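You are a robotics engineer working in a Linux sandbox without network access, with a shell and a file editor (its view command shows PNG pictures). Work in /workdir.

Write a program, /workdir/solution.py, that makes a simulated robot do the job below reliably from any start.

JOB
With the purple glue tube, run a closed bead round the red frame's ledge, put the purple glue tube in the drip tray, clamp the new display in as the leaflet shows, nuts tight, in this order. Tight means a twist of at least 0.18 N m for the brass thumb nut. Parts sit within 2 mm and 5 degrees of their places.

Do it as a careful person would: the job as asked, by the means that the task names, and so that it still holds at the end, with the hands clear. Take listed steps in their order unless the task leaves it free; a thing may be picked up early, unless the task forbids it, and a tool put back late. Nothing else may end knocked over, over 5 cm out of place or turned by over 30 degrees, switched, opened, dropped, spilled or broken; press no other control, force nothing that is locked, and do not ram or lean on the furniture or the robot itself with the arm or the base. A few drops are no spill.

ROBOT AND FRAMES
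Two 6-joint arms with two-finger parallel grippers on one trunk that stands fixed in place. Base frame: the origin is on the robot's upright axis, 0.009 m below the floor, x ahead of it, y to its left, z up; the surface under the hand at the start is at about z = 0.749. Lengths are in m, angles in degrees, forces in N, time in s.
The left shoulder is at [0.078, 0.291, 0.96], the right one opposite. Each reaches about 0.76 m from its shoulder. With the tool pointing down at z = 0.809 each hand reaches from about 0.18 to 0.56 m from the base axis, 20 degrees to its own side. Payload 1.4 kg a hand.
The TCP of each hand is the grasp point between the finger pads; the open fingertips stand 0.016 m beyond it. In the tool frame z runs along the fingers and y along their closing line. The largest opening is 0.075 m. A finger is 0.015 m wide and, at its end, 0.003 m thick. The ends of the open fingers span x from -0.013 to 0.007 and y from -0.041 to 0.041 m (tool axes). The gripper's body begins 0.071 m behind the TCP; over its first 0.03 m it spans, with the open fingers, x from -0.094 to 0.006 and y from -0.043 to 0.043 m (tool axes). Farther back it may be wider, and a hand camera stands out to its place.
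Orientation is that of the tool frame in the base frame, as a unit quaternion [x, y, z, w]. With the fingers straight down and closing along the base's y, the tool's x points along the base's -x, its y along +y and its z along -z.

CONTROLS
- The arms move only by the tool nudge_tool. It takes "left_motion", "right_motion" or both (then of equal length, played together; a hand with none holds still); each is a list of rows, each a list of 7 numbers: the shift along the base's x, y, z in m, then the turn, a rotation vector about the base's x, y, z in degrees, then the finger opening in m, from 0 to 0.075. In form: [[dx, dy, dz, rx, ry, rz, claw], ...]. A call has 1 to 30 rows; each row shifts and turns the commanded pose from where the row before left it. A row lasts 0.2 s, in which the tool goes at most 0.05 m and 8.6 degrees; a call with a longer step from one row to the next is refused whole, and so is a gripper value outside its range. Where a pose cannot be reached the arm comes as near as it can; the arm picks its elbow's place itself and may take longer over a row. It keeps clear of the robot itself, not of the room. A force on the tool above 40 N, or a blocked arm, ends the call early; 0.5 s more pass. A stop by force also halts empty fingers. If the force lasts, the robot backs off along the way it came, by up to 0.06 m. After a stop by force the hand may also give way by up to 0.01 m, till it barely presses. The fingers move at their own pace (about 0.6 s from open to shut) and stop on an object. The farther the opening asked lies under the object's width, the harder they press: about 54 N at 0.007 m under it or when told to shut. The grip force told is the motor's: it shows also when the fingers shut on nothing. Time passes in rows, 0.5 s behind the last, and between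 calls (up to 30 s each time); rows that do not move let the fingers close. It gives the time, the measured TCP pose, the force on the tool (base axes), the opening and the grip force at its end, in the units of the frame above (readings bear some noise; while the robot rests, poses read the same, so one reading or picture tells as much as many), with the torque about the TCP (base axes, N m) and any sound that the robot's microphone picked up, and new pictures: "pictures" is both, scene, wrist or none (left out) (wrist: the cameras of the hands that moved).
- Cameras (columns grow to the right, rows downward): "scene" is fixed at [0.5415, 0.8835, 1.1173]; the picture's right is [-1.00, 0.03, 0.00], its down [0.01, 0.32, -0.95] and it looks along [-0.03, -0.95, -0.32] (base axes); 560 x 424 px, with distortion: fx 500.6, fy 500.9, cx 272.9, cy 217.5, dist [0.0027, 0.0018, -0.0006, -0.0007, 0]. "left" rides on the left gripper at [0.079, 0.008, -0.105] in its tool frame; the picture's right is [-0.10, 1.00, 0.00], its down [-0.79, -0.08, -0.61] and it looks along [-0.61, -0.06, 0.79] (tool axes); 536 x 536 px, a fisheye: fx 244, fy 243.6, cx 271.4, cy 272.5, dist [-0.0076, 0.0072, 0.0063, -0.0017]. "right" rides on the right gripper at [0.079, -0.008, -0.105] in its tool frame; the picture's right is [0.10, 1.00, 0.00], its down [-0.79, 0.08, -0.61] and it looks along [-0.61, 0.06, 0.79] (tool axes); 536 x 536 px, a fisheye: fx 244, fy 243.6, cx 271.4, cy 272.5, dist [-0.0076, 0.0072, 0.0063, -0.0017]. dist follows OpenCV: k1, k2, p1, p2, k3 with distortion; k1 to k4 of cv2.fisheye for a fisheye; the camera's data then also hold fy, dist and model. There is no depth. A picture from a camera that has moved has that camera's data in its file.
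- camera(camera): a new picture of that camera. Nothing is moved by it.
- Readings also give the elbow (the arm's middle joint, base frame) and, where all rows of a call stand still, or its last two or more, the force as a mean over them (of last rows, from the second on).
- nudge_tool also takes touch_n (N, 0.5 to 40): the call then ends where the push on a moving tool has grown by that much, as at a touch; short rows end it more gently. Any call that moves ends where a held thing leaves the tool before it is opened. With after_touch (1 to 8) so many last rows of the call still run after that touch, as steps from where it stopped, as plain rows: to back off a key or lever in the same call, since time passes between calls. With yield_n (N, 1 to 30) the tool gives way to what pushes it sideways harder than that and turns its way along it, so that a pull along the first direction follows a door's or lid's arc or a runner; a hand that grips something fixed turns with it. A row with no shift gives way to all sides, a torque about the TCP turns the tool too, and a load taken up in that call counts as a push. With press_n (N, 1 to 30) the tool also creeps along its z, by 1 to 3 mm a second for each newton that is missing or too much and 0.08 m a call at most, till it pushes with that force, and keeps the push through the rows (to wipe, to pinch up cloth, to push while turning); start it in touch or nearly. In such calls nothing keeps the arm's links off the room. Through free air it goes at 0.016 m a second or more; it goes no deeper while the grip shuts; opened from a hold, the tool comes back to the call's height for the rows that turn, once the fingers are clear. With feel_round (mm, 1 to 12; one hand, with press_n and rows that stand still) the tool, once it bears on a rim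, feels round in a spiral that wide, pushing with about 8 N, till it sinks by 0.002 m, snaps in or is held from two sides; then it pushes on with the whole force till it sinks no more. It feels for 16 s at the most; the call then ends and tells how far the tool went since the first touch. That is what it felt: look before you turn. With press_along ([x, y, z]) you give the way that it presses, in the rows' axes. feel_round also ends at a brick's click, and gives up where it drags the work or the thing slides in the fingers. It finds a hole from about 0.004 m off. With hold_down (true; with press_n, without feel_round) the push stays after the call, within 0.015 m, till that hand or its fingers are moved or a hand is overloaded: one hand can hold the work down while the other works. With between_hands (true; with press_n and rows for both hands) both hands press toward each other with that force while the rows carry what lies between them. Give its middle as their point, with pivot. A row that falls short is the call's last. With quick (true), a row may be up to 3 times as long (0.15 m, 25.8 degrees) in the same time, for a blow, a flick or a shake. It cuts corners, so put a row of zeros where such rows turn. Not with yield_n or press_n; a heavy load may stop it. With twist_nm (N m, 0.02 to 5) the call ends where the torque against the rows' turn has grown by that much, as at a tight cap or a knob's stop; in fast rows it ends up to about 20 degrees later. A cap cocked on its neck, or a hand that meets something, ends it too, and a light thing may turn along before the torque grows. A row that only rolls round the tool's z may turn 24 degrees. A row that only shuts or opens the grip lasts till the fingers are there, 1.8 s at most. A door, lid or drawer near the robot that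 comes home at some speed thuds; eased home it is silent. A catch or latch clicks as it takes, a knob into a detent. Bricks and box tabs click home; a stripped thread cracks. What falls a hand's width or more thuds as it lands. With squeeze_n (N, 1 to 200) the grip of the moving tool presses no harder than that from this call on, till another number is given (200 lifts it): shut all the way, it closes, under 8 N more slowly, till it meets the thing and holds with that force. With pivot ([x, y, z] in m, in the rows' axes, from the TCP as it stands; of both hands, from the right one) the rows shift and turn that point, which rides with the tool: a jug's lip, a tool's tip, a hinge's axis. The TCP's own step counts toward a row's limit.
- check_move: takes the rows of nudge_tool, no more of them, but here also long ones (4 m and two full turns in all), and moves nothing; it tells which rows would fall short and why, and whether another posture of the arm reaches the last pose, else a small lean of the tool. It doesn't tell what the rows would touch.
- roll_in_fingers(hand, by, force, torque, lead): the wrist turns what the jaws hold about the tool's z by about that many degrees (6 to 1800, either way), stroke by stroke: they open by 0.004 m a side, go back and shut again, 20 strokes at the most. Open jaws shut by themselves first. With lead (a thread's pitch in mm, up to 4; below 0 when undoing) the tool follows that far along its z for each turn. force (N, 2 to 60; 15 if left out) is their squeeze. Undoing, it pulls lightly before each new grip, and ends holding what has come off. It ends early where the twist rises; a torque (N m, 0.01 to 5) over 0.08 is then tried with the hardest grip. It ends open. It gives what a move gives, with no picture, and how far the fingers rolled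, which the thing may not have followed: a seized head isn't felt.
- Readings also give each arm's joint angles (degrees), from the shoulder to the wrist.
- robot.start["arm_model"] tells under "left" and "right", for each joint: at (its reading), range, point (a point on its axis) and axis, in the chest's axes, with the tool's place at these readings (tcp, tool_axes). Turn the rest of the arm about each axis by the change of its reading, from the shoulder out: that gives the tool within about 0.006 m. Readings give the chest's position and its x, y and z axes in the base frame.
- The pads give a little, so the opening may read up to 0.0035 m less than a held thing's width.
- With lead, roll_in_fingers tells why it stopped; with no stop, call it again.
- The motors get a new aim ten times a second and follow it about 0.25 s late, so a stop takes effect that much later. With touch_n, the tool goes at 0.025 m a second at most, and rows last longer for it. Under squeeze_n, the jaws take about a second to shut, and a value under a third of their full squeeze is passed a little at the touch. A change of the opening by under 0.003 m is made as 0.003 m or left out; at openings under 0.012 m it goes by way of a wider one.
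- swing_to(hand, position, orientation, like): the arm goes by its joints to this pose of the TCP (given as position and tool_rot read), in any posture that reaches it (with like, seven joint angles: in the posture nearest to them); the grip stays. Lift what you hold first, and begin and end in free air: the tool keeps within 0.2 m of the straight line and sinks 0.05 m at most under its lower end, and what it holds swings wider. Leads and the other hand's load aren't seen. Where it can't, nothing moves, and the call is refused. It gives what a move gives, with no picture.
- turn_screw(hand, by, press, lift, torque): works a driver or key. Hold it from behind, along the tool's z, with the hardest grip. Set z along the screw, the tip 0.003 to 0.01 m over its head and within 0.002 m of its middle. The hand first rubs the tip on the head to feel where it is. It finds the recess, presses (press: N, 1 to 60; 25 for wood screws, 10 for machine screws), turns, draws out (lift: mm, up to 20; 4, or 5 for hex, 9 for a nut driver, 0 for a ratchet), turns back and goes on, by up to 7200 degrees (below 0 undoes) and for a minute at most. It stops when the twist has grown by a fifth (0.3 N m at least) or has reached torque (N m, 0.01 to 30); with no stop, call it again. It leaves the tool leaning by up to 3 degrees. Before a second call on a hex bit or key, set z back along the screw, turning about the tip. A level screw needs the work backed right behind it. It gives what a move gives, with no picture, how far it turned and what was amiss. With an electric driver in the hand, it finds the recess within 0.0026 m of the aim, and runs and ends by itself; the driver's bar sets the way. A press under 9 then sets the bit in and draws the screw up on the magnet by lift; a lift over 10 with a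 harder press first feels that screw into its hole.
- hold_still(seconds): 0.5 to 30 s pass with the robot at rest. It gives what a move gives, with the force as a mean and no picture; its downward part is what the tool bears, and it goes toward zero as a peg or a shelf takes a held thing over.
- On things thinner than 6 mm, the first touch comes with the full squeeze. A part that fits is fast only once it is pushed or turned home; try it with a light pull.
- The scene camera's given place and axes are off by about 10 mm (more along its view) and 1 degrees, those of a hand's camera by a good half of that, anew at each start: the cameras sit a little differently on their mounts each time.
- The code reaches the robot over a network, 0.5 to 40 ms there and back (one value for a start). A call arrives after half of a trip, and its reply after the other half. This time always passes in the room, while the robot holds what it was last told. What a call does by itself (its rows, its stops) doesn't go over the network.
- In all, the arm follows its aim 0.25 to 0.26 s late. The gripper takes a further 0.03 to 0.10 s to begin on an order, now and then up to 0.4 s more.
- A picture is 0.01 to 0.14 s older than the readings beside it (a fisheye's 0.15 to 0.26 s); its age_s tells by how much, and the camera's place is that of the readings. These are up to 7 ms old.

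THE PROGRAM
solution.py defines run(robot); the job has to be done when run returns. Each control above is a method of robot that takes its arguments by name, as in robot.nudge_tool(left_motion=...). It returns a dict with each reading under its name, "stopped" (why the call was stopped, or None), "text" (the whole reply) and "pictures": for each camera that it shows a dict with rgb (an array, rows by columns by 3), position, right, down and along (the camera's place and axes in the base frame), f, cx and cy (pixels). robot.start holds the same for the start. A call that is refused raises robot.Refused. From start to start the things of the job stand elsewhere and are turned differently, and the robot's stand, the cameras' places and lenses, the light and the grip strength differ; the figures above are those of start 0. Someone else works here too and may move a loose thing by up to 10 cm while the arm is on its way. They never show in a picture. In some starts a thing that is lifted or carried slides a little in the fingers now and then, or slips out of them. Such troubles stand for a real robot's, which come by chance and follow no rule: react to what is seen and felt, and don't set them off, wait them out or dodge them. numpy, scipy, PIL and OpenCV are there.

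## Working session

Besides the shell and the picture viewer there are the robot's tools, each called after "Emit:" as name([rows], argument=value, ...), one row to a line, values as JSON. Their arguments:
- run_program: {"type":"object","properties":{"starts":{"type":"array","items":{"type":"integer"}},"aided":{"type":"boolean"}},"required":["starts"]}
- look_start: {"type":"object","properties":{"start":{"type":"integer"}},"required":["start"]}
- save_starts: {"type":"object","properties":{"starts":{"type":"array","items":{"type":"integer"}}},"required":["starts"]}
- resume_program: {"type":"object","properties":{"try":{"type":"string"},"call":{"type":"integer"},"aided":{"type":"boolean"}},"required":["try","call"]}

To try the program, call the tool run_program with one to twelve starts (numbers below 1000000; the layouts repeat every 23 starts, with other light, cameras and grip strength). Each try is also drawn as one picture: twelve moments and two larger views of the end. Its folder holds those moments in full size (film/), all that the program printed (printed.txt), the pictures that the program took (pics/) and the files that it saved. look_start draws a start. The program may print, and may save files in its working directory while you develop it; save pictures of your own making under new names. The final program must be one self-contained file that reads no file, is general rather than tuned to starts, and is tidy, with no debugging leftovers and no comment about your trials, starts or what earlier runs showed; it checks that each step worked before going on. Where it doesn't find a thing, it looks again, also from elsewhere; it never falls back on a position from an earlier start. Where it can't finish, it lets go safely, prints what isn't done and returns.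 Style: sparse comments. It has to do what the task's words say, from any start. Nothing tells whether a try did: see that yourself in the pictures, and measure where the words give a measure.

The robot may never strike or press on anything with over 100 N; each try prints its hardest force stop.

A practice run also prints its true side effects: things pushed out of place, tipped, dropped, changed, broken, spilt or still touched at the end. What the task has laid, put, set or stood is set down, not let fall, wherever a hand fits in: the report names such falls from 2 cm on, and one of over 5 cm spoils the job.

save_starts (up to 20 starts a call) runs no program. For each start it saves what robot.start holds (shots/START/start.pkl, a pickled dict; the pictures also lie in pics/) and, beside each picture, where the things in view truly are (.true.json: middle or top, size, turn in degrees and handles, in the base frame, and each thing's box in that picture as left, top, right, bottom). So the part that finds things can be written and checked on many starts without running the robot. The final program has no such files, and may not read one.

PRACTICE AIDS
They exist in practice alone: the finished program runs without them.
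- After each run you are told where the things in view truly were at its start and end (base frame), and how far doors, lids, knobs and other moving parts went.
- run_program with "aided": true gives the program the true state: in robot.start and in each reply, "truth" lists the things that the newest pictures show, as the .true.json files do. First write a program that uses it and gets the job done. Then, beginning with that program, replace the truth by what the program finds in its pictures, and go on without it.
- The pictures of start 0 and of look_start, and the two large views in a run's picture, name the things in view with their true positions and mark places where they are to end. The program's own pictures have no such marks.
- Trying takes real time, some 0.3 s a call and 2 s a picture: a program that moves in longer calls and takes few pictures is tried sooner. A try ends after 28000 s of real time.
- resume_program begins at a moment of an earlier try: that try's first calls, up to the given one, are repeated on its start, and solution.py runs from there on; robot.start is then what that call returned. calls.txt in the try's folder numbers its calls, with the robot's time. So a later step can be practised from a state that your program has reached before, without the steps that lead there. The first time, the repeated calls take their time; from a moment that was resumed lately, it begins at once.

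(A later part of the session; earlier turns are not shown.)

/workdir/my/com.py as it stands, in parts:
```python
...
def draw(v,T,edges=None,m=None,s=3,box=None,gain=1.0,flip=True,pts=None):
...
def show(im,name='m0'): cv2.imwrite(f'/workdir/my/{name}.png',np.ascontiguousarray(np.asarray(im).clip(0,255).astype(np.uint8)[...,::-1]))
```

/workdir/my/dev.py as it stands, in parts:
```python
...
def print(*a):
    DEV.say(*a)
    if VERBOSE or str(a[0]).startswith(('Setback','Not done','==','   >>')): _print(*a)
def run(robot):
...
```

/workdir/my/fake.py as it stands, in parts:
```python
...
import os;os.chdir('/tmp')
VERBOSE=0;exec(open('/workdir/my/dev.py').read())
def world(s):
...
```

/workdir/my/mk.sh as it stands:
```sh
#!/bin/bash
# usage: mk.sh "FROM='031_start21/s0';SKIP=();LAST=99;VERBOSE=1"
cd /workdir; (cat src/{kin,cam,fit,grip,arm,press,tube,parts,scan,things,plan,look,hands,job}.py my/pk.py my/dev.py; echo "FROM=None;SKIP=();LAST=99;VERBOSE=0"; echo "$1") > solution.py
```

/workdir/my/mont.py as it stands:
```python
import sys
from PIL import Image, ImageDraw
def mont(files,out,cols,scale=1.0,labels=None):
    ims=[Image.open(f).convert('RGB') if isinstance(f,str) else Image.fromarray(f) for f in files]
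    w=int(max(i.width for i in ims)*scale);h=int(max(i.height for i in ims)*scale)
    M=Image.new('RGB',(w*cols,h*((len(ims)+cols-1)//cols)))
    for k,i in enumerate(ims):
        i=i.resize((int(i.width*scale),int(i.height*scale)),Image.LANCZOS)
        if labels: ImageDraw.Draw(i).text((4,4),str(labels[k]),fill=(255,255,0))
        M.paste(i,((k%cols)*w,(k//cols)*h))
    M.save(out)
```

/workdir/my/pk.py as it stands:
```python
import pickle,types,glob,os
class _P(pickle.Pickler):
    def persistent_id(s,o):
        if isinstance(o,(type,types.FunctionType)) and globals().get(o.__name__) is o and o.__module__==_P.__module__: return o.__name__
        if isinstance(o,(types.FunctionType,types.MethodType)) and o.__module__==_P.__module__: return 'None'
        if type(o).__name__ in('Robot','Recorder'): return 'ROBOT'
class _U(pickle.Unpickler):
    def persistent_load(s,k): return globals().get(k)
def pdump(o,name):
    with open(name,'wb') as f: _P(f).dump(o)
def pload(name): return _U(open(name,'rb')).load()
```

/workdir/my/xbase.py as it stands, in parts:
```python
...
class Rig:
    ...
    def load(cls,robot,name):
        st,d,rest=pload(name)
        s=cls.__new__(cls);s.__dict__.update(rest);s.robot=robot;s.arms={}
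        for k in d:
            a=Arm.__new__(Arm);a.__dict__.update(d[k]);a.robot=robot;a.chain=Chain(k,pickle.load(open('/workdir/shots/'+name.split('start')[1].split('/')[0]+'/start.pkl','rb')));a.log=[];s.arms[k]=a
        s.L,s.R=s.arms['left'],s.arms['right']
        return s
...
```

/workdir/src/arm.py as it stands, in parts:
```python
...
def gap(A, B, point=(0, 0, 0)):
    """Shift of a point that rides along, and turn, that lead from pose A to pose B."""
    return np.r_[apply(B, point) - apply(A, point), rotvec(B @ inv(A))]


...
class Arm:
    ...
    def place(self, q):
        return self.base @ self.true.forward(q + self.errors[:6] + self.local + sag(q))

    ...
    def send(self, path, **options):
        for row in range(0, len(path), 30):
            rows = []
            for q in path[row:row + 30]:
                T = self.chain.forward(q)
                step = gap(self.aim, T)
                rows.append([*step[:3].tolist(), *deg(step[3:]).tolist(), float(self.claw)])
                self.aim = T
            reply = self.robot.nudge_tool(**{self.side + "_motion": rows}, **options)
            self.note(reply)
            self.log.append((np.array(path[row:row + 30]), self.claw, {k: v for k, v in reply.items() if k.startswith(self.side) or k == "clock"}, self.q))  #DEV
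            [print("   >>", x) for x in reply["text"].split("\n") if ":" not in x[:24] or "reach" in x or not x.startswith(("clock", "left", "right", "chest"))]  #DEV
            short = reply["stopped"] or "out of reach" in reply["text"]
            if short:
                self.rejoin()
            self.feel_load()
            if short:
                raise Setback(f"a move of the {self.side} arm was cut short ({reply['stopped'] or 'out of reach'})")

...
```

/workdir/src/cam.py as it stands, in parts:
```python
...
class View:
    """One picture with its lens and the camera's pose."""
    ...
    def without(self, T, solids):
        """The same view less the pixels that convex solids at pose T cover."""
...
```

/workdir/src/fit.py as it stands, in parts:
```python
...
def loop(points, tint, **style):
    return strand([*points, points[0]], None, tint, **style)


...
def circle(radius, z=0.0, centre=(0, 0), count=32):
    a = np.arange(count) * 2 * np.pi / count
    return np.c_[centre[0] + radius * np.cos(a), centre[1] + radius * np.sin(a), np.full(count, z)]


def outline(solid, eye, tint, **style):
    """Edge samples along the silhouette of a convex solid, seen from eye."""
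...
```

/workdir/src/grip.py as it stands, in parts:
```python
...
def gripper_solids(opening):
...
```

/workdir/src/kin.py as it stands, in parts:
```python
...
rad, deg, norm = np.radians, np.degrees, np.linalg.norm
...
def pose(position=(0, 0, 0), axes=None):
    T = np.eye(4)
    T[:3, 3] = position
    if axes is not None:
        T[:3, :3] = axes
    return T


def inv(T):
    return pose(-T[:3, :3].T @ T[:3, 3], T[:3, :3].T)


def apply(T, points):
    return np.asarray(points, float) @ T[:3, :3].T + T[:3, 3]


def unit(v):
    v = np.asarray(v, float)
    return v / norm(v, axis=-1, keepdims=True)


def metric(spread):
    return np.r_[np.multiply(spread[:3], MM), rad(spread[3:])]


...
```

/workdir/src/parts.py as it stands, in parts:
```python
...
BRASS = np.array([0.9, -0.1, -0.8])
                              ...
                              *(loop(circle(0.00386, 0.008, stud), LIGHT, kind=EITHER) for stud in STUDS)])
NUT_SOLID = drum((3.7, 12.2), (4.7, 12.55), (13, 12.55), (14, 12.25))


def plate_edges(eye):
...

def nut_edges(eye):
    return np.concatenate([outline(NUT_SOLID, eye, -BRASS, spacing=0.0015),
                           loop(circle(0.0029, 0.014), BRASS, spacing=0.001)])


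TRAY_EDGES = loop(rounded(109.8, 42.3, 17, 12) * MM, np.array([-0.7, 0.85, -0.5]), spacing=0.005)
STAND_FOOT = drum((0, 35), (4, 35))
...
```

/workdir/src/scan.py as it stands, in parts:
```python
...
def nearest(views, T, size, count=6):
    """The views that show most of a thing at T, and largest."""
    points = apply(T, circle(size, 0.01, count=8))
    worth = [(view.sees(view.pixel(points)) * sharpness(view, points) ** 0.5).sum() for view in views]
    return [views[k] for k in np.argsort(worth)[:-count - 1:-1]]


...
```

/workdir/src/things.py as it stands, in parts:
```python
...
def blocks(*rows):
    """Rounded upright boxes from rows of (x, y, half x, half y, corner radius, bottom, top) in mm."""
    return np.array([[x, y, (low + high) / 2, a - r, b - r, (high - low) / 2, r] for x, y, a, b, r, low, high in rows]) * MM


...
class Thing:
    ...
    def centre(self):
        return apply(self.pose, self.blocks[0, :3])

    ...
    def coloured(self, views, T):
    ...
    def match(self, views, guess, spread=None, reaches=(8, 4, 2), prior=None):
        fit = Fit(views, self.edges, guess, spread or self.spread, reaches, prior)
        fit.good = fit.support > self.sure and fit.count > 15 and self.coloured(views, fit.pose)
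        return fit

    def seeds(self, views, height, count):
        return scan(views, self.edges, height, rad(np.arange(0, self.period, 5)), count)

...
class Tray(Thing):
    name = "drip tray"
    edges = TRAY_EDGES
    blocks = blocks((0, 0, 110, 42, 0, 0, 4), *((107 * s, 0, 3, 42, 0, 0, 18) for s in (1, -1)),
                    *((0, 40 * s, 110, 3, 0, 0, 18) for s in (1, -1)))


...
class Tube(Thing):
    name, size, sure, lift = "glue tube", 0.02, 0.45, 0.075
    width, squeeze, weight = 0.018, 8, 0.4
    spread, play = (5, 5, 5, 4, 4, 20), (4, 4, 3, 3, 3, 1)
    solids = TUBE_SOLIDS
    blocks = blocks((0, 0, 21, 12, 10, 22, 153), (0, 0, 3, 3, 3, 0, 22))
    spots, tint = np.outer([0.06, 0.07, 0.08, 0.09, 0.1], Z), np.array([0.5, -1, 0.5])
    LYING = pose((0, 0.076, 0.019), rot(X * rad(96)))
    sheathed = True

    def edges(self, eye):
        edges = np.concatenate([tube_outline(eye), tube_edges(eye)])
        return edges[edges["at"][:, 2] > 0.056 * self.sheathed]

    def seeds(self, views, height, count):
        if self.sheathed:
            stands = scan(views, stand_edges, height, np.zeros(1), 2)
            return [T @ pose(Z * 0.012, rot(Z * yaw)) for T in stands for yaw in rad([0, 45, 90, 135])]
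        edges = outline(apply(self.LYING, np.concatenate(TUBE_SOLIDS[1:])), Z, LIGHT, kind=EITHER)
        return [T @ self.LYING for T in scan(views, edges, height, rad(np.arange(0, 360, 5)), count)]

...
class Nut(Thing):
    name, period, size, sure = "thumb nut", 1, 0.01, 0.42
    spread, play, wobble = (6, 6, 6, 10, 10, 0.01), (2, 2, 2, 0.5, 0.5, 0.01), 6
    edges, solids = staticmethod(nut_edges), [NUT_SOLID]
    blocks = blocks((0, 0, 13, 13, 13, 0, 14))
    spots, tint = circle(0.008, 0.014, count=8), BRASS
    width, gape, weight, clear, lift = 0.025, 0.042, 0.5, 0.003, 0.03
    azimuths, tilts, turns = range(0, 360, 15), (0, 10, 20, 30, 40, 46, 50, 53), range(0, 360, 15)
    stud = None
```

Emit:
run_program(starts=[21,16,3], aided=true)

```text
start 21: the program ran to its end; ended at 435 s after 294 calls; force stops 0; side effects: none; picture: runs/031_start21/film.png
truly, at the start (base frame, m): purple glue tube middle [0.571, -0.009, 0.827], turned -19.0 degrees; red frame middle [0.411, 0.048, 0.754], turned -179.0 degrees; drip top [0.555, 0.175, 0.742], turned -73.0 degrees; new display middle [0.298, 0.295, 0.752], turned 179.0 degrees; rubber press pad middle [0.403, 0.293, 0.755], turned -91.0 degrees; clear press plate middle [0.541, -0.16, 0.768], turned 13.0 degrees; brass thumb nut middle [0.346, -0.326, 0.745], turned 74.0 degrees; brass thumb nut middle [0.286, -0.042, 0.745], turned 67.0 degrees; brass thumb nut middle [0.272, -0.234, 0.745], turned 43.0 degrees; brass thumb nut middle [0.314, 0.129, 0.745], turned 165.0 degrees; clamp rest middle [0.443, -0.187, 0.745], turned -93.0 degrees; display rest middle [0.348, 0.294, 0.745], turned -91.0 degrees; drip tray middle [0.555, 0.175, 0.747], turned -73.0 degrees; glue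 stand middle [0.571, -0.009, 0.769], turned -109.0 degrees; teal mister middle [0.448, -0.417, 0.793], turned -89.0 degrees; blue swab tube middle [0.548, -0.4, 0.779], turned -89.0 degrees
truly, at the end (base frame, m): purple glue tube middle [0.571, -0.009, 0.827], turned -19.0 degrees; red frame middle [0.411, 0.048, 0.754], turned -179.0 degrees; drip top [0.555, 0.175, 0.742], turned -73.0 degrees; new display middle [0.298, 0.295, 0.752], turned 179.0 degrees; rubber press pad middle [0.403, 0.293, 0.755], turned -91.0 degrees; clear press plate middle [0.541, -0.16, 0.768], turned 13.0 degrees; brass thumb nut middle [0.346, -0.326, 0.745], turned 74.0 degrees; brass thumb nut middle [0.286, -0.042, 0.745], turned 67.0 degrees; brass thumb nut middle [0.272, -0.234, 0.745], turned 43.0 degrees; brass thumb nut middle [0.314, 0.129, 0.745], turned 165.0 degrees; display rest middle [0.348, 0.294, 0.745], turned -91.0 degrees; clamp rest middle [0.443, -0.187, 0.745], turned -93.0 degrees; teal mister middle [0.448, -0.417, 0.793], turned -89.0 degrees; blue swab tube middle [0.548, -0.4, 0.779], turned -89.0 degrees; yellow lens brush middle [0.439, -0.497, 0.791], turned -89.0 degrees; drip tray middle [0.555, 0.175, 0.747], turned -73.0 degrees
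: [120.0, -120.0]
   >> left joints allow a turn about the tool's z of: [120.0, -120.0]
   >> left joints allow a turn about the tool's z of: [120.0, -120.0]
   >> left joints allow a turn about the tool's z of: [120.0, -120.0]
   >> left joints allow a turn about the tool's z of: [120.0, -120.0]
   >> left joints allow a turn about the tool's z of: [70.0, -170.0]
   >> left joints allow a turn about the tool's z of: [70.0, -170.0]
   >> left joints allow a turn about the tool's z of: [200.0, -40.0]
   >> left joints allow a turn about the tool's z of: [200.0, -40.0]
   >> left joints allow a turn about the tool's z of: [140.0, -100.0]
   >> left joints allow a turn about the tool's z of: [120.0, -120.0]
   >> right joints allow a turn about the tool's z of: [120.0, -120.0]
   >> right joints allow a turn about the tool's z of: [120.0, -120.0]
   >> right joints allow a turn about the tool's z of: [120.0, -120.0]
   >> right joints allow a turn about the tool's z of: [120.0, -120.0]
   >> right joints allow a turn about the tool's z of: [120.0, -120.0]
   >> right joints allow a turn about the tool's z of: [130.0, -120.0]
   >> right joints allow a turn about the tool's z of: [170.0, -70.0]
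   >> right joints allow a turn about the tool's z of: [170.0, -70.0]
   >> right joints allow a turn about the tool's z of: [50.0, -190.0]
   >> right joints allow a turn about the tool's z of: [50.0, -190.0]
   >> right joints allow a turn about the tool's z of: [100.0, -140.0]
   >> right joints allow a turn about the tool's z of: [120.0, -120.0]
   >> left joints allow a turn about the tool's z of: [120.0, -120.0]
   >> left joints allow a turn about the tool's z of: [120.0, -120.0]
   >> left joints allow a turn about the tool's z of: [120.0, -120.0]
   >> left joints allow a turn about the tool's z of: [120.0, -120.0]
   >> left joints allow a turn about the tool's z of: [120.0, -120.0]
   >> left joints allow a turn about the tool's z of: [120.0, -120.0]
   >> right joints allow a turn about the tool's z of: [120.0, -120.0]
   >> right joints allow a turn about the tool's z of: [120.0, -120.0]
   >> right joints allow a turn about the tool's z of: [120.0, -120.0]
   >> right joints allow a turn about the tool's z of: [120.0, -120.0]
   >> right joints allow a turn about the tool's z of: [130.0, -120.0]
   >> right joints allow a turn about the tool's z of: [130.0, -120.0]
Setback: the glue tube is not in sight.
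Not done: finding the things
0:434.7 pics 90 cpu 51

start 16: the program ran to its end; ended at 426 s after 289 calls; force stops 0; side effects: none; picture: runs/031_start16/film.png
truly, at the start (base frame, m): purple glue tube middle [0.556, -0.089, 0.828], turned -22.0 degrees; red frame middle [0.392, 0.015, 0.754], turned 175.0 degrees; drip top [0.592, 0.101, 0.743], turned -109.0 degrees; new display middle [0.347, 0.254, 0.752], turned -176.0 degrees; rubber press pad middle [0.452, 0.261, 0.756], turned -86.0 degrees; clear press plate middle [0.397, -0.209, 0.769], turned -99.0 degrees; brass thumb nut middle [0.308, -0.059, 0.749], turned -27.0 degrees; brass thumb nut middle [0.338, -0.347, 0.746], turned 145.0 degrees; brass thumb nut middle [0.586, -0.194, 0.746], turned 139.0 degrees; brass thumb nut middle [0.278, -0.181, 0.752], turned 30.0 degrees; clamp rest middle [0.343, -0.201, 0.745], turned -99.0 degrees; display rest middle [0.397, 0.258, 0.745], turned -86.0 degrees; glue stand middle [0.556, -0.089, 0.77], turned -112.0 degrees; teal mister middle [0.378, -0.451, 0.793], turned -95.0 degrees; blue swab tube middle [0.479, -0.445, 0.78], turned -95.0 degrees; drip tray middle [0.592, 0.101, 0.748], turned -109.0 degrees
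truly, at the end (base frame, m): purple glue tube middle [0.556, -0.089, 0.828], turned -22.0 degrees; red frame middle [0.392, 0.015, 0.754], turned 175.0 degrees; drip top [0.592, 0.101, 0.743], turned -109.0 degrees; new display middle [0.347, 0.254, 0.752], turned -176.0 degrees; rubber press pad middle [0.452, 0.261, 0.756], turned -86.0 degrees; clear press plate middle [0.397, -0.209, 0.769], turned -99.0 degrees; brass thumb nut middle [0.308, -0.059, 0.749], turned -27.0 degrees; brass thumb nut middle [0.338, -0.347, 0.746], turned 145.0 degrees; brass thumb nut middle [0.586, -0.194, 0.746], turned 139.0 degrees; brass thumb nut middle [0.278, -0.181, 0.752], turned 30.0 degrees; clamp rest middle [0.343, -0.201, 0.745], turned -99.0 degrees; display rest middle [0.397, 0.258, 0.745], turned -86.0 degrees; teal mister middle [0.378, -0.451, 0.793], turned -95.0 degrees; blue swab tube middle [0.479, -0.445, 0.78], turned -95.0 degrees; yellow lens brush middle [0.361, -0.53, 0.791], turned -95.0 degrees; glue stand middle [0.556, -0.089, 0.77], turned -112.0 degrees
f: [130.0, -120.0]
   >> left joints allow a turn about the tool's z of: [120.0, -130.0]
   >> left joints allow a turn about the tool's z of: [120.0, -120.0]
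   >> left joints allow a turn about the tool's z of: [120.0, -120.0]
   >> left joints allow a turn about the tool's z of: [120.0, -120.0]
   >> left joints allow a turn about the tool's z of: [120.0, -120.0]
   >> left joints allow a turn about the tool's z of: [120.0, -120.0]
   >> left joints allow a turn about the tool's z of: [70.0, -170.0]
   >> left joints allow a turn about the tool's z of: [70.0, -170.0]
   >> left joints allow a turn about the tool's z of: [200.0, -40.0]
   >> left joints allow a turn about the tool's z of: [200.0, -40.0]
   >> left joints allow a turn about the tool's z of: [140.0, -90.0]
   >> left joints allow a turn about the tool's z of: [120.0, -130.0]
   >> right joints allow a turn about the tool's z of: [120.0, -120.0]
   >> right joints allow a turn about the tool's z of: [120.0, -120.0]
   >> right joints allow a turn about the tool's z of: [120.0, -120.0]
   >> right joints allow a turn about the tool's z of: [120.0, -120.0]
   >> right joints allow a turn about the tool's z of: [120.0, -120.0]
   >> right joints allow a turn about the tool's z of: [130.0, -120.0]
   >> right joints allow a turn about the tool's z of: [170.0, -70.0]
   >> right joints allow a turn about the tool's z of: [40.0, -200.0]
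   >> right joints allow a turn about the tool's z of: [100.0, -140.0]
   >> right joints allow a turn about the tool's z of: [130.0, -120.0]
   >> left joints allow a turn about the tool's z of: [120.0, -130.0]
   >> left joints allow a turn about the tool's z of: [120.0, -120.0]
   >> left joints allow a turn about the tool's z of: [120.0, -120.0]
   >> left joints allow a turn about the tool's z of: [120.0, -120.0]
   >> left joints allow a turn about the tool's z of: [120.0, -120.0]
   >> left joints allow a turn about the tool's z of: [120.0, -120.0]
   >> right joints allow a turn about the tool's z of: [130.0, -120.0]
   >> right joints allow a turn about the tool's z of: [120.0, -120.0]
   >> right joints allow a turn about the tool's z of: [120.0, -120.0]
   >> right joints allow a turn about the tool's z of: [120.0, -120.0]
   >> right joints allow a turn about the tool's z of: [120.0, -120.0]
   >> right joints allow a turn about the tool's z of: [120.0, -120.0]
Setback: the glue tube is not in sight.
Not done: finding the things
0:426.2 pics 90 cpu 50

start 3: the program ran to its end; ended at 405 s after 283 calls; force stops 0; side effects: none; picture: runs/031_start3/film.png
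truly, at the start (base frame, m): purple glue tube middle [0.665, 0.082, 0.837], turned -24.0 degrees; red frame middle [0.531, 0.088, 0.763], turned -177.0 degrees; drip top [0.713, 0.29, 0.752], turned -96.0 degrees; new display middle [0.428, 0.31, 0.761], turned -168.0 degrees; rubber press pad middle [0.531, 0.332, 0.765], turned -78.0 degrees; clear press plate middle [0.692, -0.13, 0.774], turned -16.0 degrees; brass thumb nut middle [0.407, 0.129, 0.755], turned -9.0 degrees; brass thumb nut middle [0.407, -0.213, 0.755], turned -142.0 degrees; brass thumb nut middle [0.426, -0.004, 0.755], turned 71.0 degrees; brass thumb nut middle [0.418, -0.307, 0.755], turned -141.0 degrees; cleaning caddy middle [0.465, -0.46, 0.765], turned -87.0 degrees; display rest middle [0.477, 0.321, 0.754], turned -78.0 degrees; yellow lens brush middle [0.575, -0.456, 0.8], turned -87.0 degrees; teal mister middle [0.582, -0.375, 0.802], turned -87.0 degrees; orange squeegee middle [0.588, -0.53, 0.779], turned -67.0 degrees; glue stand middle [0.665, 0.082, 0.779], turned -114.0 degrees
truly, at the end (base frame, m): purple glue tube middle [0.665, 0.082, 0.837], turned -24.0 degrees; red frame middle [0.531, 0.088, 0.763], turned -177.0 degrees; drip top [0.713, 0.29, 0.752], turned -96.0 degrees; new display middle [0.428, 0.31, 0.761], turned -168.0 degrees; rubber press pad middle [0.531, 0.332, 0.765], turned -78.0 degrees; clear press plate middle [0.692, -0.13, 0.774], turned -16.0 degrees; brass thumb nut middle [0.407, 0.129, 0.755], turned -9.0 degrees; brass thumb nut middle [0.407, -0.213, 0.755], turned -142.0 degrees; brass thumb nut middle [0.426, -0.004, 0.755], turned 71.0 degrees; brass thumb nut middle [0.418, -0.307, 0.755], turned -141.0 degrees; display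 rest middle [0.477, 0.321, 0.754], turned -78.0 degrees; clamp rest middle [0.557, -0.146, 0.754], turned -87.0 degrees; cleaning caddy middle [0.465, -0.46, 0.765], turned -87.0 degrees; teal mister middle [0.582, -0.375, 0.802], turned -87.0 degrees; yellow lens brush middle [0.575, -0.456, 0.8], turned -87.0 degrees
not in sight.
   >> left joints allow a turn about the tool's z of: [120.0, -130.0]
   >> right joints allow a turn about the tool's z of: [130.0, -120.0]
   >> left joints allow a turn about the tool's z of: [120.0, -130.0]
   >> left joints allow a turn about the tool's z of: [120.0, -120.0]
   >> left joints allow a turn about the tool's z of: [120.0, -120.0]
   >> left joints allow a turn about the tool's z of: [120.0, -120.0]
   >> left joints allow a turn about the tool's z of: [120.0, -120.0]
   >> left joints allow a turn about the tool's z of: [120.0, -130.0]
   >> left joints allow a turn about the tool's z of: [70.0, -160.0]
   >> left joints allow a turn about the tool's z of: [150.0, -80.0]
   >> left joints allow a turn about the tool's z of: [140.0, -100.0]
   >> left joints allow a turn about the tool's z of: [120.0, -130.0]
   >> right joints allow a turn about the tool's z of: [120.0, -130.0]
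   >> right joints allow a turn about the tool's z of: [120.0, -120.0]
   >> right joints allow a turn about the tool's z of: [120.0, -120.0]
   >> right joints allow a turn about the tool's z of: [120.0, -120.0]
   >> right joints allow a turn about the tool's z of: [120.0, -130.0]
   >> right joints allow a turn about the tool's z of: [120.0, -130.0]
   >> right joints allow a turn about the tool's z of: [90.0, -140.0]
   >> right joints allow a turn about the tool's z of: [130.0, -110.0]
   >> right joints allow a turn about the tool's z of: [130.0, -100.0]
   >> right joints allow a turn about the tool's z of: [120.0, -130.0]
   >> left joints allow a turn about the tool's z of: [120.0, -130.0]
   >> left joints allow a turn about the tool's z of: [120.0, -120.0]
   >> left joints allow a turn about the tool's z of: [120.0, -120.0]
   >> left joints allow a turn about the tool's z of: [120.0, -120.0]
   >> left joints allow a turn about the tool's z of: [120.0, -120.0]
   >> left joints allow a turn about the tool's z of: [120.0, -130.0]
   >> right joints allow a turn about the tool's z of: [120.0, -130.0]
   >> right joints allow a turn about the tool's z of: [120.0, -120.0]
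   >> right joints allow a turn about the tool's z of: [120.0, -120.0]
   >> right joints allow a turn about the tool's z of: [120.0, -120.0]
   >> right joints allow a turn about the tool's z of: [120.0, -120.0]
   >> right joints allow a turn about the tool's z of: [120.0, -130.0]
Setback: the glue tube is not in sight.
Not done: finding the things
0:404.7 pics 90 cpu 50
```

```bash
cd /workdir; python3 - <<'E'
p='src/arm.py';s=open(p).read()
s=s.replace("""if ":" not in x[:24] or "reach" in x or not x.startswith(("clock", "left", "right", "chest"))]""","""if "joints allow" not in x and (":" not in x[:24] or "reach" in x or not x.startswith(("clock", "left", "right", "chest")))]""")
open(p,'w').write(s)
p='my/dev.py';s=open(p).read()
s=s.replace("('Setback','Not done','==','   >>')","('Not done',)")
open(p,'w').write(s)
E
for s in 21 16 3; do grep -v "joints allow" runs/031_start$s/detail.txt | head -13 | cut -c1-170; echo; done; ls runs/031_start21/pics | head -8;  ls runs/031_start21/
```

```text
[18] spot glue stand 358 0.45 True d [0. 0. 0. 0. 0. 0.] at [160.  -59.9 -11.9  -0.   -0.    1.6] col  
[18] spot drip tray 590 0.86 True d [0. 0. 0. 0. 0. 0.] at [146.2 125.2 -10.9  -0.7  -1.6 106.3] col  ERR [-0.2  0.6  1.1]
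[18] spot display 808 0.87 True d [0. 0. 0. 0. 0. 0.] at [-108.1  249.1   -0.8   -0.2    0.3   -2.2] col [-1.  6.] ERR [ 0.6  0.1 -1.3]
[18] spot rubber pad 660 0.91 True d [0. 0. 0. 0. 0. 0.] at [ -2.4 246.   -0.4   0.1   3.6  -2. ] col [15. 16.] ERR [ 1.6  0.9 -1.4]
[18] spot press plate 1285 0.75 True d [0. 0. 0. 0. 0. 0.] at [ 125.7 -210.1    0.6    7.     3.4  101.4] col  ERR [ 1.4 -0.4 -0.3]
[18] spot thumb nut 382 0.77 True d [0. 0. 0. 0. 0. 0.] at [-142.  -276.3   -7.8   21.2   -5.6    1.5] col [36. 61.] ERR [1.3 0.7 3.7]
[18] spot thumb nut 367 0.76 True d [ 0.   0.   0.   1.2 -2.8  0. ] at [-125.4  -87.4  -12.1    1.3   -2.8    1.5] col [36. 61.] ERR [ 0.8  0.2 -0.1]
[18] spot thumb nut 349 0.70 True d [0. 0. 0. 0. 0. 0.] at [ -71.  -369.5   -7.5   19.3    0.8    1.5] col [36. 61.] ERR [0.6 1.  4.1]
[18] spot thumb nut 345 0.69 True d [0. 0. 0. 0. 0. 0.] at [-94.2  79.2  -8.  -25.7  -5.9   1.5] col [36. 61.] ERR [ 0.6 -0.5  3.3]
[30] Setback: the glue tube is not in sight.
[48] spot glue stand 370 0.46 True d [0. 0. 0. 0. 0. 0.] at [161.1 -60.1 -12.5  -0.   -0.    1.7] col  
[48] spot drip tray 534 0.81 True d [0. 0. 0. 0. 0. 0.] at [146.4 126.4 -12.2  -0.8  -1.7 106.6] col  ERR [ 0.   1.8 -0.2]
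[48] spot display 814 0.88 True d [0. 0. 0. 0. 0. 0.] at [-108.1  248.8   -0.6    0.3   -0.1   -2.2] col [-3.  4.] ERR [ 0.6 -0.1 -1.1]

[18] spot glue stand 430 0.54 True d [0. 0. 0. 0. 0. 0.] at [174.7 -88.1 -12.1  -0.   -0.1   6.3] col  
[18] spot drip tray 461 0.66 True d [0. 0. 0. 0. 0. 0.] at [192.1 104.8 -10.9  -1.8  -1.8  76.4] col  ERR [0.  1.7 0.1]
[18] spot display 835 0.82 True d [0. 0. 0. 0. 0. 0.] at [-64.6 232.9  -3.1   1.8   1.1   9.5] col [-16. -13.] ERR [ 1.1 -1.4 -3.6]
[18] spot rubber pad 569 0.80 True d [0. 0. 0. 0. 0. 0.] at [ 38.5 250.3   0.9  -1.8   3.5   7.8] col [0. 8.] ERR [ 0.4  0.1 -1.1]
[18] spot press plate 1545 0.85 True d [0. 0. 0. 0. 0. 0.] at [  27.3 -222.6   -0.2   -0.5    0.2  176.8] col  ERR [ 2.7  0.2 -2. ]
[18] spot thumb nut 345 0.73 True d [0. 0. 0. 0. 0. 0.] at [-74.  -81.2  -9.   -0.  -22.2   6.1] col [72. 77.] ERR [ 0.6 -0.3 -1.5]
[18] spot thumb nut 344 0.72 True d [0. 0. 0. 0. 0. 0.] at [ -94.2 -202.4   -2.5   21.    -3.6    6.2] col [72. 77.] ERR [2.  0.3 2.1]
[18] spot thumb nut 354 0.71 True d [0. 0. 0. 0. 0. 0.] at [ -19.  -362.3   -9.    17.    -3.2    6.2] col [72. 77.] ERR [3.  1.  1.7]
[18] spot thumb nut 310 0.62 True d [0. 0. 0. 0. 0. 0.] at [ 209.4 -190.5   -7.     4.2   20.9    6.2] col [72. 77.] ERR [0.5 0.4 3.5]
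[30] Setback: the glue tube is not in sight.
[48] spot glue stand 423 0.53 True d [0. 0. 0. 0. 0. 0.] at [174.  -88.3 -12.3  -0.   -0.1   5.9] col  
[48] spot drip tray 553 0.79 True d [0. 0. 0. 0. 0. 0.] at [191.9 105.  -11.6  -1.7  -1.9  76.5] col  ERR [-0.2  1.9 -0.6]
[48] spot display 832 0.83 True d [0. 0. 0. 0. 0. 0.] at [-64.7 233.3  -3.6   1.8   0.8   9.6] col [-10. -10.] ERR [ 1.  -1.  -4.1]

[18] spot glue stand 394 0.49 True d [0. 0. 0. 0. 0. 0.] at [132.1 -11.7  -9.9  -0.   -0.1  -3.3] col  
[18] spot drip tray 552 0.79 True d [0. 0. 0. 0. 0. 0.] at [190.5 193.3 -10.7  -1.2  -1.4  81.4] col  ERR [-2.1  1.1  0.3]
[18] spot display 746 0.86 True d [0. 0. 0. 0. 0. 0.] at [-92.  225.7  -1.3   1.6   1.   10.2] col [2. 3.] ERR [-0.7 -1.4 -1.8]
[18] spot rubber pad 543 0.76 True d [0. 0. 0. 0. 0. 0.] at [ 10.6 243.6   1.4  -0.4   2.1   9.5] col [70. 72.] ERR [-2.  -0.  -0.6]
[18] spot press plate 1350 0.78 True d [0. 0. 0. 0. 0. 0.] at [ 148.9 -225.5   -3.4    3.1    4.6   71.1] col  ERR [ 1.1  0.7 -1.2]
[18] spot thumb nut 362 0.76 True d [ 0.   0.   0.   1.5 -2.   0. ] at [-121.3   47.2  -11.1    1.4   -2.    -3.3] col [ 9. 10.] ERR [ 0.1 -0.4 -0.1]
[18] spot thumb nut 369 0.76 True d [ 0.   0.   0.   0.6 -1.1  0. ] at [-108.2  -87.2  -12.     0.5   -1.2   -3.3] col [ 9. 10.] ERR [ 1.3 -0.9 -1. ]
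[18] spot thumb nut 334 0.67 True d [0. 0. 0. 0. 0. 0.] at [-136.1 -291.4   -7.6   21.7   -7.    -3.3] col [ 9. 10.] ERR [2.6 0.1 2.9]
[18] spot thumb nut 322 0.65 True d [0. 0. 0. 0. 0. 0.] at [-130.3 -386.5   -9.7   16.1    2.3   -3.3] col [ 9. 10.] ERR [3.4 0.1 1. ]
[30] Setback: the glue tube is not in sight.
[48] spot glue stand 367 0.46 True d [0. 0. 0. 0. 0. 0.] at [132.2 -11.5 -10.   -0.   -0.   -3.4] col  
[48] spot drip tray 549 0.78 True d [0. 0. 0. 0. 0. 0.] at [190.  192.1 -10.1  -1.1  -1.2  81.3] col  ERR [-2.5 -0.1  0.9]
[48] spot display 774 0.89 True d [0. 0. 0. 0. 0. 0.] at [-92.2 225.1  -0.6   1.5   0.5  10.2] col [ 9. 10.] ERR [-1.  -2.1 -1.1]

000_left.json
000_left.png
000_right.json
000_right.png
000_scene.json
000_scene.png
006_left.json
006_left.png
calls.txt
detail.txt
end.pkl
film
film.png
pics
printed.txt
solution.py
```

```bash
cd /workdir; cat >> my/com.py <<'E'
class DEV:
    shots=0;tries=3
    say=staticmethod(lambda *a:None);tell=staticmethod(lambda *a:None)
class Run:
    """a recorded try: job (end state or snapshot) and its pictures by shot number"""
    def __init__(s,name,snap='end'):
        import glob
        s.dir=glob.glob(f'/workdir/runs/{name}')[0];s.job=pload(f'{s.dir}/end.pkl');s.looks={}
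        for a in s.job.arms:
            for l in a.log:
                if isinstance(l[0],str): s.looks[l[4]]=(a,l)
        s.files=sorted((f for f in glob.glob(s.dir+'/pics/*.png') if not os.path.basename(f).startswith('000_') and 'scene' not in f),key=lambda f:int(os.path.basename(f).split('_')[0]))
        s.first=max(s.looks)-len(s.files)+1
        if snap!='end': s.job=pload(f'{s.dir}/{snap}.pkl')
    def view(s,n,fresh=False):
        import json
        a,l=s.looks[n];f=s.files[n-s.first];d=json.load(open(f[:-3]+'json'));d['rgb']=cv2.imread(f)[...,::-1]
        v=View(d);v.q,v.arm,v.opening,v.truth,v.load=l[1],a,l[2],l[5],l[6]
        v.pose=l[7] if len(l)>7 else l[3]
        if fresh:
            loc=a.local;a.local=loc*0;v.pose=a.place(v.q)@a.mount;a.local=loc
        v.tool=v.pose@inv(a.mount)
        return v.without(v.tool,gripper_solids(l[2]))
    def true(s,name,n=None):
        out={}
        for k in ([n] if n else sorted(s.looks)):
            for t in s.looks[k][1][5] or []:
                if name in t['name']: out[tuple(np.round(t['centre'],2))]=(apply(s.job.press.pose@inv(s.job.true),t['centre']),t)
        return list(out.values())
def crop(v,T,edges=None,box=100,s=3,pts=None,gain=1.):
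    return draw(v,inv(v.pose)@T,edges,box=box,s=s,pts=pts if edges is not None or pts is not None else np.zeros((1,3)),gain=gain)
def tile(ims,cols):
    h=max(i.shape[0] for i in ims);w=max(i.shape[1] for i in ims);ims=[np.pad(i,((0,h-i.shape[0]),(0,w-i.shape[1]),(0,0))) for i in ims]
    ims+=[ims[0]*0]*(-len(ims)%cols);return np.vstack([np.hstack(ims[k:k+cols]) for k in range(0,len(ims),cols)])
E
cd my; cat > t50.py <<'E'
from com import *
for s in (21,16,3):
    R=Run(f'031_start{s}');j=R.job;V=[R.view(n,True) for n in range(1,19)]
    th=j.tube
    for T in th.seeds(V,j.table,10)[:4]:
        f=th.match(nearest(V,T@pose(th.blocks[0,:3]),th.size),T)
        print(s,f.count,round(f.support,2),f.good,gap(T,f.pose)/metric(np.ones(6)),np.percentile(th.shares,[10,25,50,90]))
    for th in j.things[4:]:
        if len(th.spots): th.coloured(nearest(V,th.pose,th.size),th.pose);print('  ',th.name,np.percentile(th.shares,[10,25,50,90]))
E
python3 t50.py
```

```text
21 337 0.58 False [  1.99  -2.32  -0.53  -1.29  -0.21 -15.63] [-0.05 -0.04  0.07  0.37]
21 267 0.45 False [ 1.8  -2.15  2.48 -1.63  0.72  4.09] [-0.04 -0.04  0.11  0.33]
21 258 0.45 False [  2.66   0.95   2.71   0.26  -2.09 -10.2 ] [-0.04 -0.04  0.11  0.33]
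21 371 0.64 False [ 2.61 -0.2   0.64 -0.08 -1.06 23.38] [-0.05 -0.04  0.05  0.39]
   display [0.66 0.84 0.92 1.27]
   rubber pad [0.73 0.76 0.88 0.94]
   thumb nut [0.49 0.65 0.83 0.88]
   thumb nut [0.8  0.84 0.98 1.05]
   thumb nut [0.43 0.67 0.84 0.9 ]
   thumb nut [0.83 0.85 0.94 1.05]
16 289 0.48 False [ -6.8    1.95   1.52   0.58   3.51 -13.25] [-0.09 -0.07  0.02  0.35]
16 212 0.35 False [  1.76  -1.5    0.07  -0.24  -2.61 -22.79] [-0.09 -0.07  0.02  0.35]
16 187 0.31 False [-4.51  0.55  0.88  0.53 -0.05  1.07] [-0.09 -0.07  0.02  0.35]
16 334 0.55 False [-0.01 -0.49  0.66 -1.08 -1.16 23.38] [-0.08 -0.07  0.02  0.35]
   display [0.88 0.95 1.01 1.07]
   rubber pad [0.63 0.68 0.7  0.75]
   thumb nut [0.64 0.71 0.76 0.79]
   thumb nut [0.62 0.71 0.78 0.85]
   thumb nut [0.26 0.37 0.51 0.84]
   thumb nut [0.34 0.56 0.73 0.84]
3 346 0.59 False [ -1.37   0.8    1.37   0.1    0.19 -24.69] [-0.07 -0.05 -0.04  0.34]
3 248 0.42 False [-0.14 -1.83 -0.46 -0.83 -0.09 -4.83] [-0.07 -0.05 -0.04  0.34]
3 239 0.41 False [-3.26  1.41  2.52  1.2  -0.35 13.85] [-0.07 -0.05 -0.04  0.34]
3 340 0.58 False [-1.25  0.84  1.34  0.19  0.07 20.05] [-0.07 -0.05 -0.04  0.34]
   display [0.94 1.05 1.12 1.26]
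   rubber pad [0.69 0.71 0.73 0.76]
   thumb nut [0.78 0.82 0.85 0.87]
   thumb nut [0.73 0.78 0.83 0.87]
   thumb nut [0.44 0.67 0.78 0.87]
   thumb nut [0.34 0.58 0.77 0.88]
```

```bash
cd /workdir/my; cat > t50.py <<'E'
from com import *
ims=[]
for s in (21,16):
    R=Run(f'031_start{s}');j=R.job;V=[R.view(n,True) for n in range(1,19)]
    th=j.tube
    T=th.seeds(V,j.table,10)[3];W=nearest(V,T@pose(th.blocks[0,:3]),th.size)
    f=th.match(W,T)
    ims+=[crop(v,f.pose,th.edges,130,2,pts=np.outer(np.arange(.06,.151,.01),Z)) for v in W[:4]]
show(tile(ims,4))
E
python3 t50.py
```

```text
(no output)
```

View /workdir/my/m0.png

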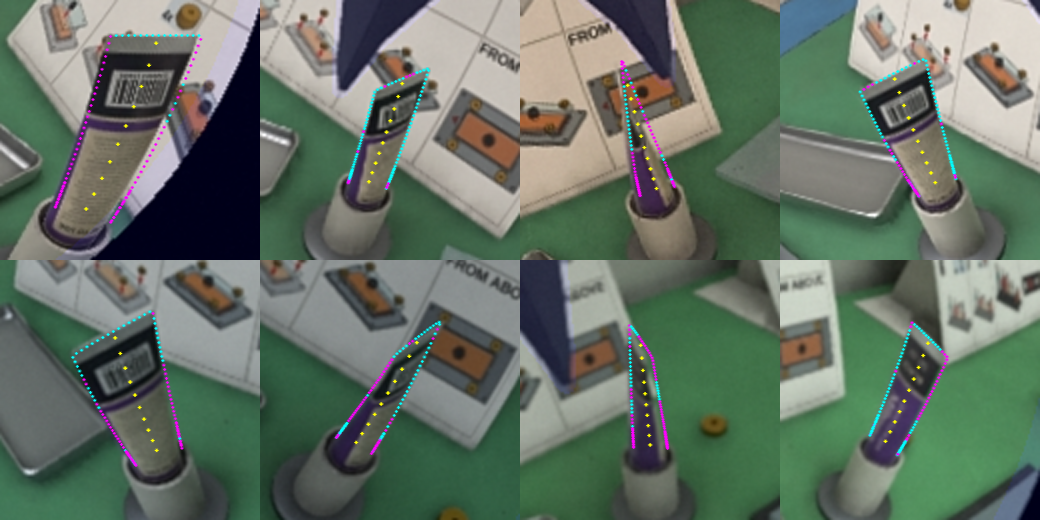

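```bash
cd /workdir; python3 - <<'E'
p='src/things.py';s=open(p).read()
s=s.replace("""    spots, tint = np.outer([0.06, 0.07, 0.08, 0.09, 0.1], Z), np.array([0.5, -1, 0.5])\n""","")
open(p,'w').write(s)
E
cd my; cat > t50.py <<'E'
from com import *
ims=[]
for s in (21,16,3):
    R=Run(f'031_start{s}');j=R.job;V=[R.view(n,True) for n in range(1,19)]
    for th in j.nuts:
        W=nearest(V,th.pose,th.size);c=min((c for c,t in R.true('nut')),key=lambda c:norm(c-th.centre))
        U=pose([*th.centre[:2],j.table])
        f=th.match(W,U,(6,6,6,.5,.5,.01));g=th.match(W,th.pose);h=th.match(W,f.pose,reaches=(3,2))
        print(s,'true z %.1f'%((c[2]-j.table)*1000),*[f'| {x.count} {x.support:.2f} {deg(np.arccos(x.pose[2,2])):.0f} {(apply(x.pose,Z*.007)-c)*1000}' for x in (f,g,h)])
        if s==21 and len(ims)<12: ims+=[crop(v,x.pose,th.edges,30,6) for x in (f,g) for v in W[:3]]
show(tile(ims,6))
E
python3 t50.py
```

```text
21 true z 7.0 | 394 0.79 0 [ 1.25 -0.5  -0.32] | 384 0.77 22 [1.23 0.57 3.26] | 397 0.80 5 [ 1.4  -0.23 -0.1 ]
21 true z 7.0 | 377 0.78 0 [ 0.79 -0.05 -0.42] | 380 0.78 3 [ 0.97 -0.02 -0.4 ] | 378 0.78 3 [ 0.94 -0.02 -0.4 ]
21 true z 7.0 | 312 0.63 0 [ 1.13 -0.49  1.47] | 359 0.72 20 [0.63 0.69 3.75] | 355 0.71 20 [0.62 0.73 3.88]
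21 true z 7.0 | 388 0.78 0 [ 0.51  0.09 -0.49] | 362 0.73 27 [ 0.77 -0.44  3.28] | 389 0.78 2 [ 0.53  0.01 -0.45]
16 true z 11.0 | 346 0.69 0 [-0.43 -0.27 -1.14] | 370 0.74 24 [ 0.86 -0.21 -0.96] | 367 0.73 17 [ 0.47 -0.32 -1.5 ]
16 true z 14.0 | 368 0.77 0 [ 2.55 -0.75 -1.72] | 355 0.75 22 [2.24 0.05 1.8 ] | 370 0.78 5 [ 2.85 -0.75 -1.63]
16 true z 8.0 | 287 0.57 0 [ 2.15 -0.13  3.7 ] | 358 0.72 17 [3.14 0.49 1.53] | 360 0.72 17 [3.08 0.5  1.5 ]
16 true z 8.0 | 309 0.62 0 [1.19 0.18 0.86] | 314 0.63 22 [0.2  0.18 3.67] | 307 0.62 5 [1.32 0.56 0.51]
3 true z 8.0 | 360 0.76 0 [-0.14 -0.6   0.03] | 361 0.76 3 [-0.08 -0.42 -0.1 ] | 359 0.76 2 [-0.18 -0.48 -0.06]
3 true z 8.0 | 365 0.76 0 [ 1.33 -0.95 -1.31] | 357 0.73 9 [ 0.87 -0.86 -0.92] | 372 0.77 5 [ 1.71 -0.9  -1.23]
3 true z 8.0 | 325 0.65 0 [ 2.86 -0.92 -1.17] | 341 0.68 24 [2.56 0.1  2.75] | 336 0.67 22 [ 2.32 -0.03  2.24]
3 true z 8.0 | 284 0.57 0 [ 3.57 -0.94 -0.13] | 323 0.65 19 [3.24 0.29 1.02] | 319 0.64 17 [3.22 0.19 0.78]
```

View /workdir/my/m0.png

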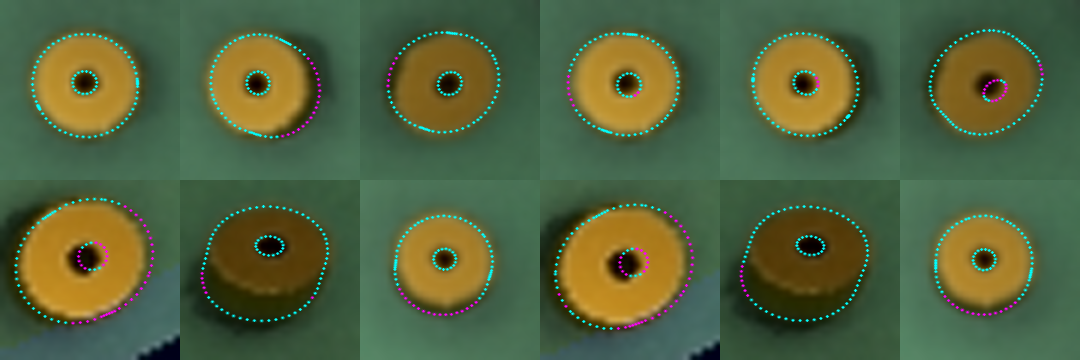

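```bash
cd /workdir/my; cat > t50.py <<'E'
from com import *
def E1(eye):
    wall=outline(NUT_SOLID, eye, -BRASS, spacing=0.002)
    wall=wall[(wall['at'][:,2]<.012)&(unit(eye)[2]<.85)]
    return np.concatenate([loop(circle(0.01235,0.0137),-BRASS,spacing=.0015),loop(circle(0.0029, 0.014), BRASS, spacing=0.001),wall])
def E2(eye):
    return np.concatenate([loop(circle(0.01235,0.0137),-BRASS,spacing=.0015),loop(circle(0.0029, 0.014), BRASS, spacing=0.001)])
for s in (21,16,3):
    R=Run(f'031_start{s}');j=R.job;V=[R.view(n,True) for n in range(1,19)]
    for th in j.nuts:
        W=nearest(V,th.pose,th.size);c=min((c for c,t in R.true('nut')),key=lambda c:norm(c-th.centre))
        U=pose([*th.centre[:2],j.table]);o=[]
        for E in (E1,E2):
            th.edges=E
            o+=[th.match(W,U,(6,6,6,.5,.5,.01)),th.match(W,U)]
        print(s,'z %.0f'%((c[2]-j.table)*1000),*[f'| {x.support:.2f} {deg(np.arccos(x.pose[2,2])):.0f} {((apply(x.pose,Z*.007)-c)*1000).round(1)}' for x in o])
E
python3 t50.py
```

```text
21 z 7 | 0.79 0 [ 1.2 -0.5 -1.2] | 0.83 6 [ 1.6 -1.  -1.5] | 0.90 0 [ 1.2 -0.5 -1.3] | 0.93 6 [ 1.6 -1.  -1.6]
21 z 7 | 0.81 0 [ 0.9  0.1 -0.8] | 0.83 3 [ 0.9 -0.2 -0.9] | 0.90 0 [ 1.   0.2 -1.1] | 0.89 3 [ 0.9 -0.1 -1.1]
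21 z 7 | 0.69 0 [ 1.2 -0.5 -0.6] | 0.75 8 [ 1.9 -1.3 -1.1] | 0.80 0 [ 1.3 -0.5 -0.8] | 0.86 9 [ 2.  -1.3 -1.1]
21 z 7 | 0.87 0 [ 0.5  0.2 -0.9] | 0.90 3 [ 0.6  0.4 -1. ] | 0.97 0 [ 0.5  0.2 -1. ] | 0.97 3 [ 0.7  0.4 -1.1]
16 z 11 | 0.62 0 [-0.6 -0.3 -2.6] | 0.75 18 [ 1.  -0.7 -2.6] | 0.68 0 [-0.6 -0.3 -3.2] | 0.82 18 [ 1.  -0.7 -2.7]
16 z 14 | 0.78 0 [ 2.3 -0.8 -2.2] | 0.77 5 [ 2.7 -1.1 -2.4] | 0.86 0 [ 2.4 -0.8 -2.2] | 0.86 5 [ 2.8 -1.1 -2.5]
16 z 8 | 0.57 0 [ 3.2 -0.4 -2.1] | 0.67 12 [ 4.  -2.  -3.5] | 0.68 0 [ 3.2 -0.4 -2.3] | 0.80 12 [ 3.9 -1.9 -3.5]
16 z 8 | 0.62 0 [ 0.9  0.3 -0. ] | 0.65 10 [ 1.8  0.6 -0.1] | 0.70 0 [ 1.   0.3 -0.3] | 0.76 10 [ 2.   0.6 -0.6]
3 z 8 | 0.76 0 [-0.1 -0.7 -0.5] | 0.82 5 [ 0.2 -0.4 -0.6] | 0.88 0 [-0.1 -0.8 -0.6] | 0.90 6 [ 0.4 -0.5 -0.9]
3 z 8 | 0.78 0 [ 1.1 -1.  -1.7] | 0.83 6 [ 1.6 -1.1 -1.8] | 0.92 0 [ 1.1 -1.  -1.8] | 0.99 6 [ 1.7 -1.2 -2. ]
3 z 8 | 0.67 0 [ 2.6 -0.9 -1.7] | 0.76 10 [ 3.3 -1.3 -2. ] | 0.78 0 [ 2.5 -0.9 -1.8] | 0.88 10 [ 3.2 -1.3 -2.1]
3 z 8 | 0.62 0 [ 3.5 -0.7 -2.3] | 0.70 9 [ 4.2 -1.4 -2.5] | 0.73 0 [ 3.6 -0.7 -2.6] | 0.80 10 [ 4.4 -1.4 -2.7]
```

```bash
cd /workdir; python3 - <<'E'
p='src/parts.py';s=open(p).read()
a=s.index("def nut_edges");b=s.index("TRAY_EDGES")
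s=s[:a]+'''def nut_edges(eye):
    wall = outline(NUT_SOLID, eye, -BRASS)
    return np.concatenate([NUT_TOP, wall[(wall["at"][:, 2] < 0.012) & (unit(eye)[2] < 0.85)]])


'''+s[b:]
s=s.replace("(14, 12.25))\n","(14, 12.25))\nNUT_TOP = np.concatenate([loop(circle(0.01235, 0.0137), -BRASS, spacing=0.0015), loop(circle(0.0029, 0.014), BRASS, spacing=0.001)])\n")
open(p,'w').write(s)
p='src/things.py';s=open(p).read()
s=s.replace("(2, 2, 2, 0.5, 0.5, 0.01), 6","(2, 2, 2, 0.5, 0.5, 0.01), 13")
open(p,'w').write(s)
E
my/mk.sh "SKIP=() if START==21 else (1,);LAST=1 if START==21 else 7;DEV.tries=2"; python3 -c "import solution"
```

```text
(no output)
```

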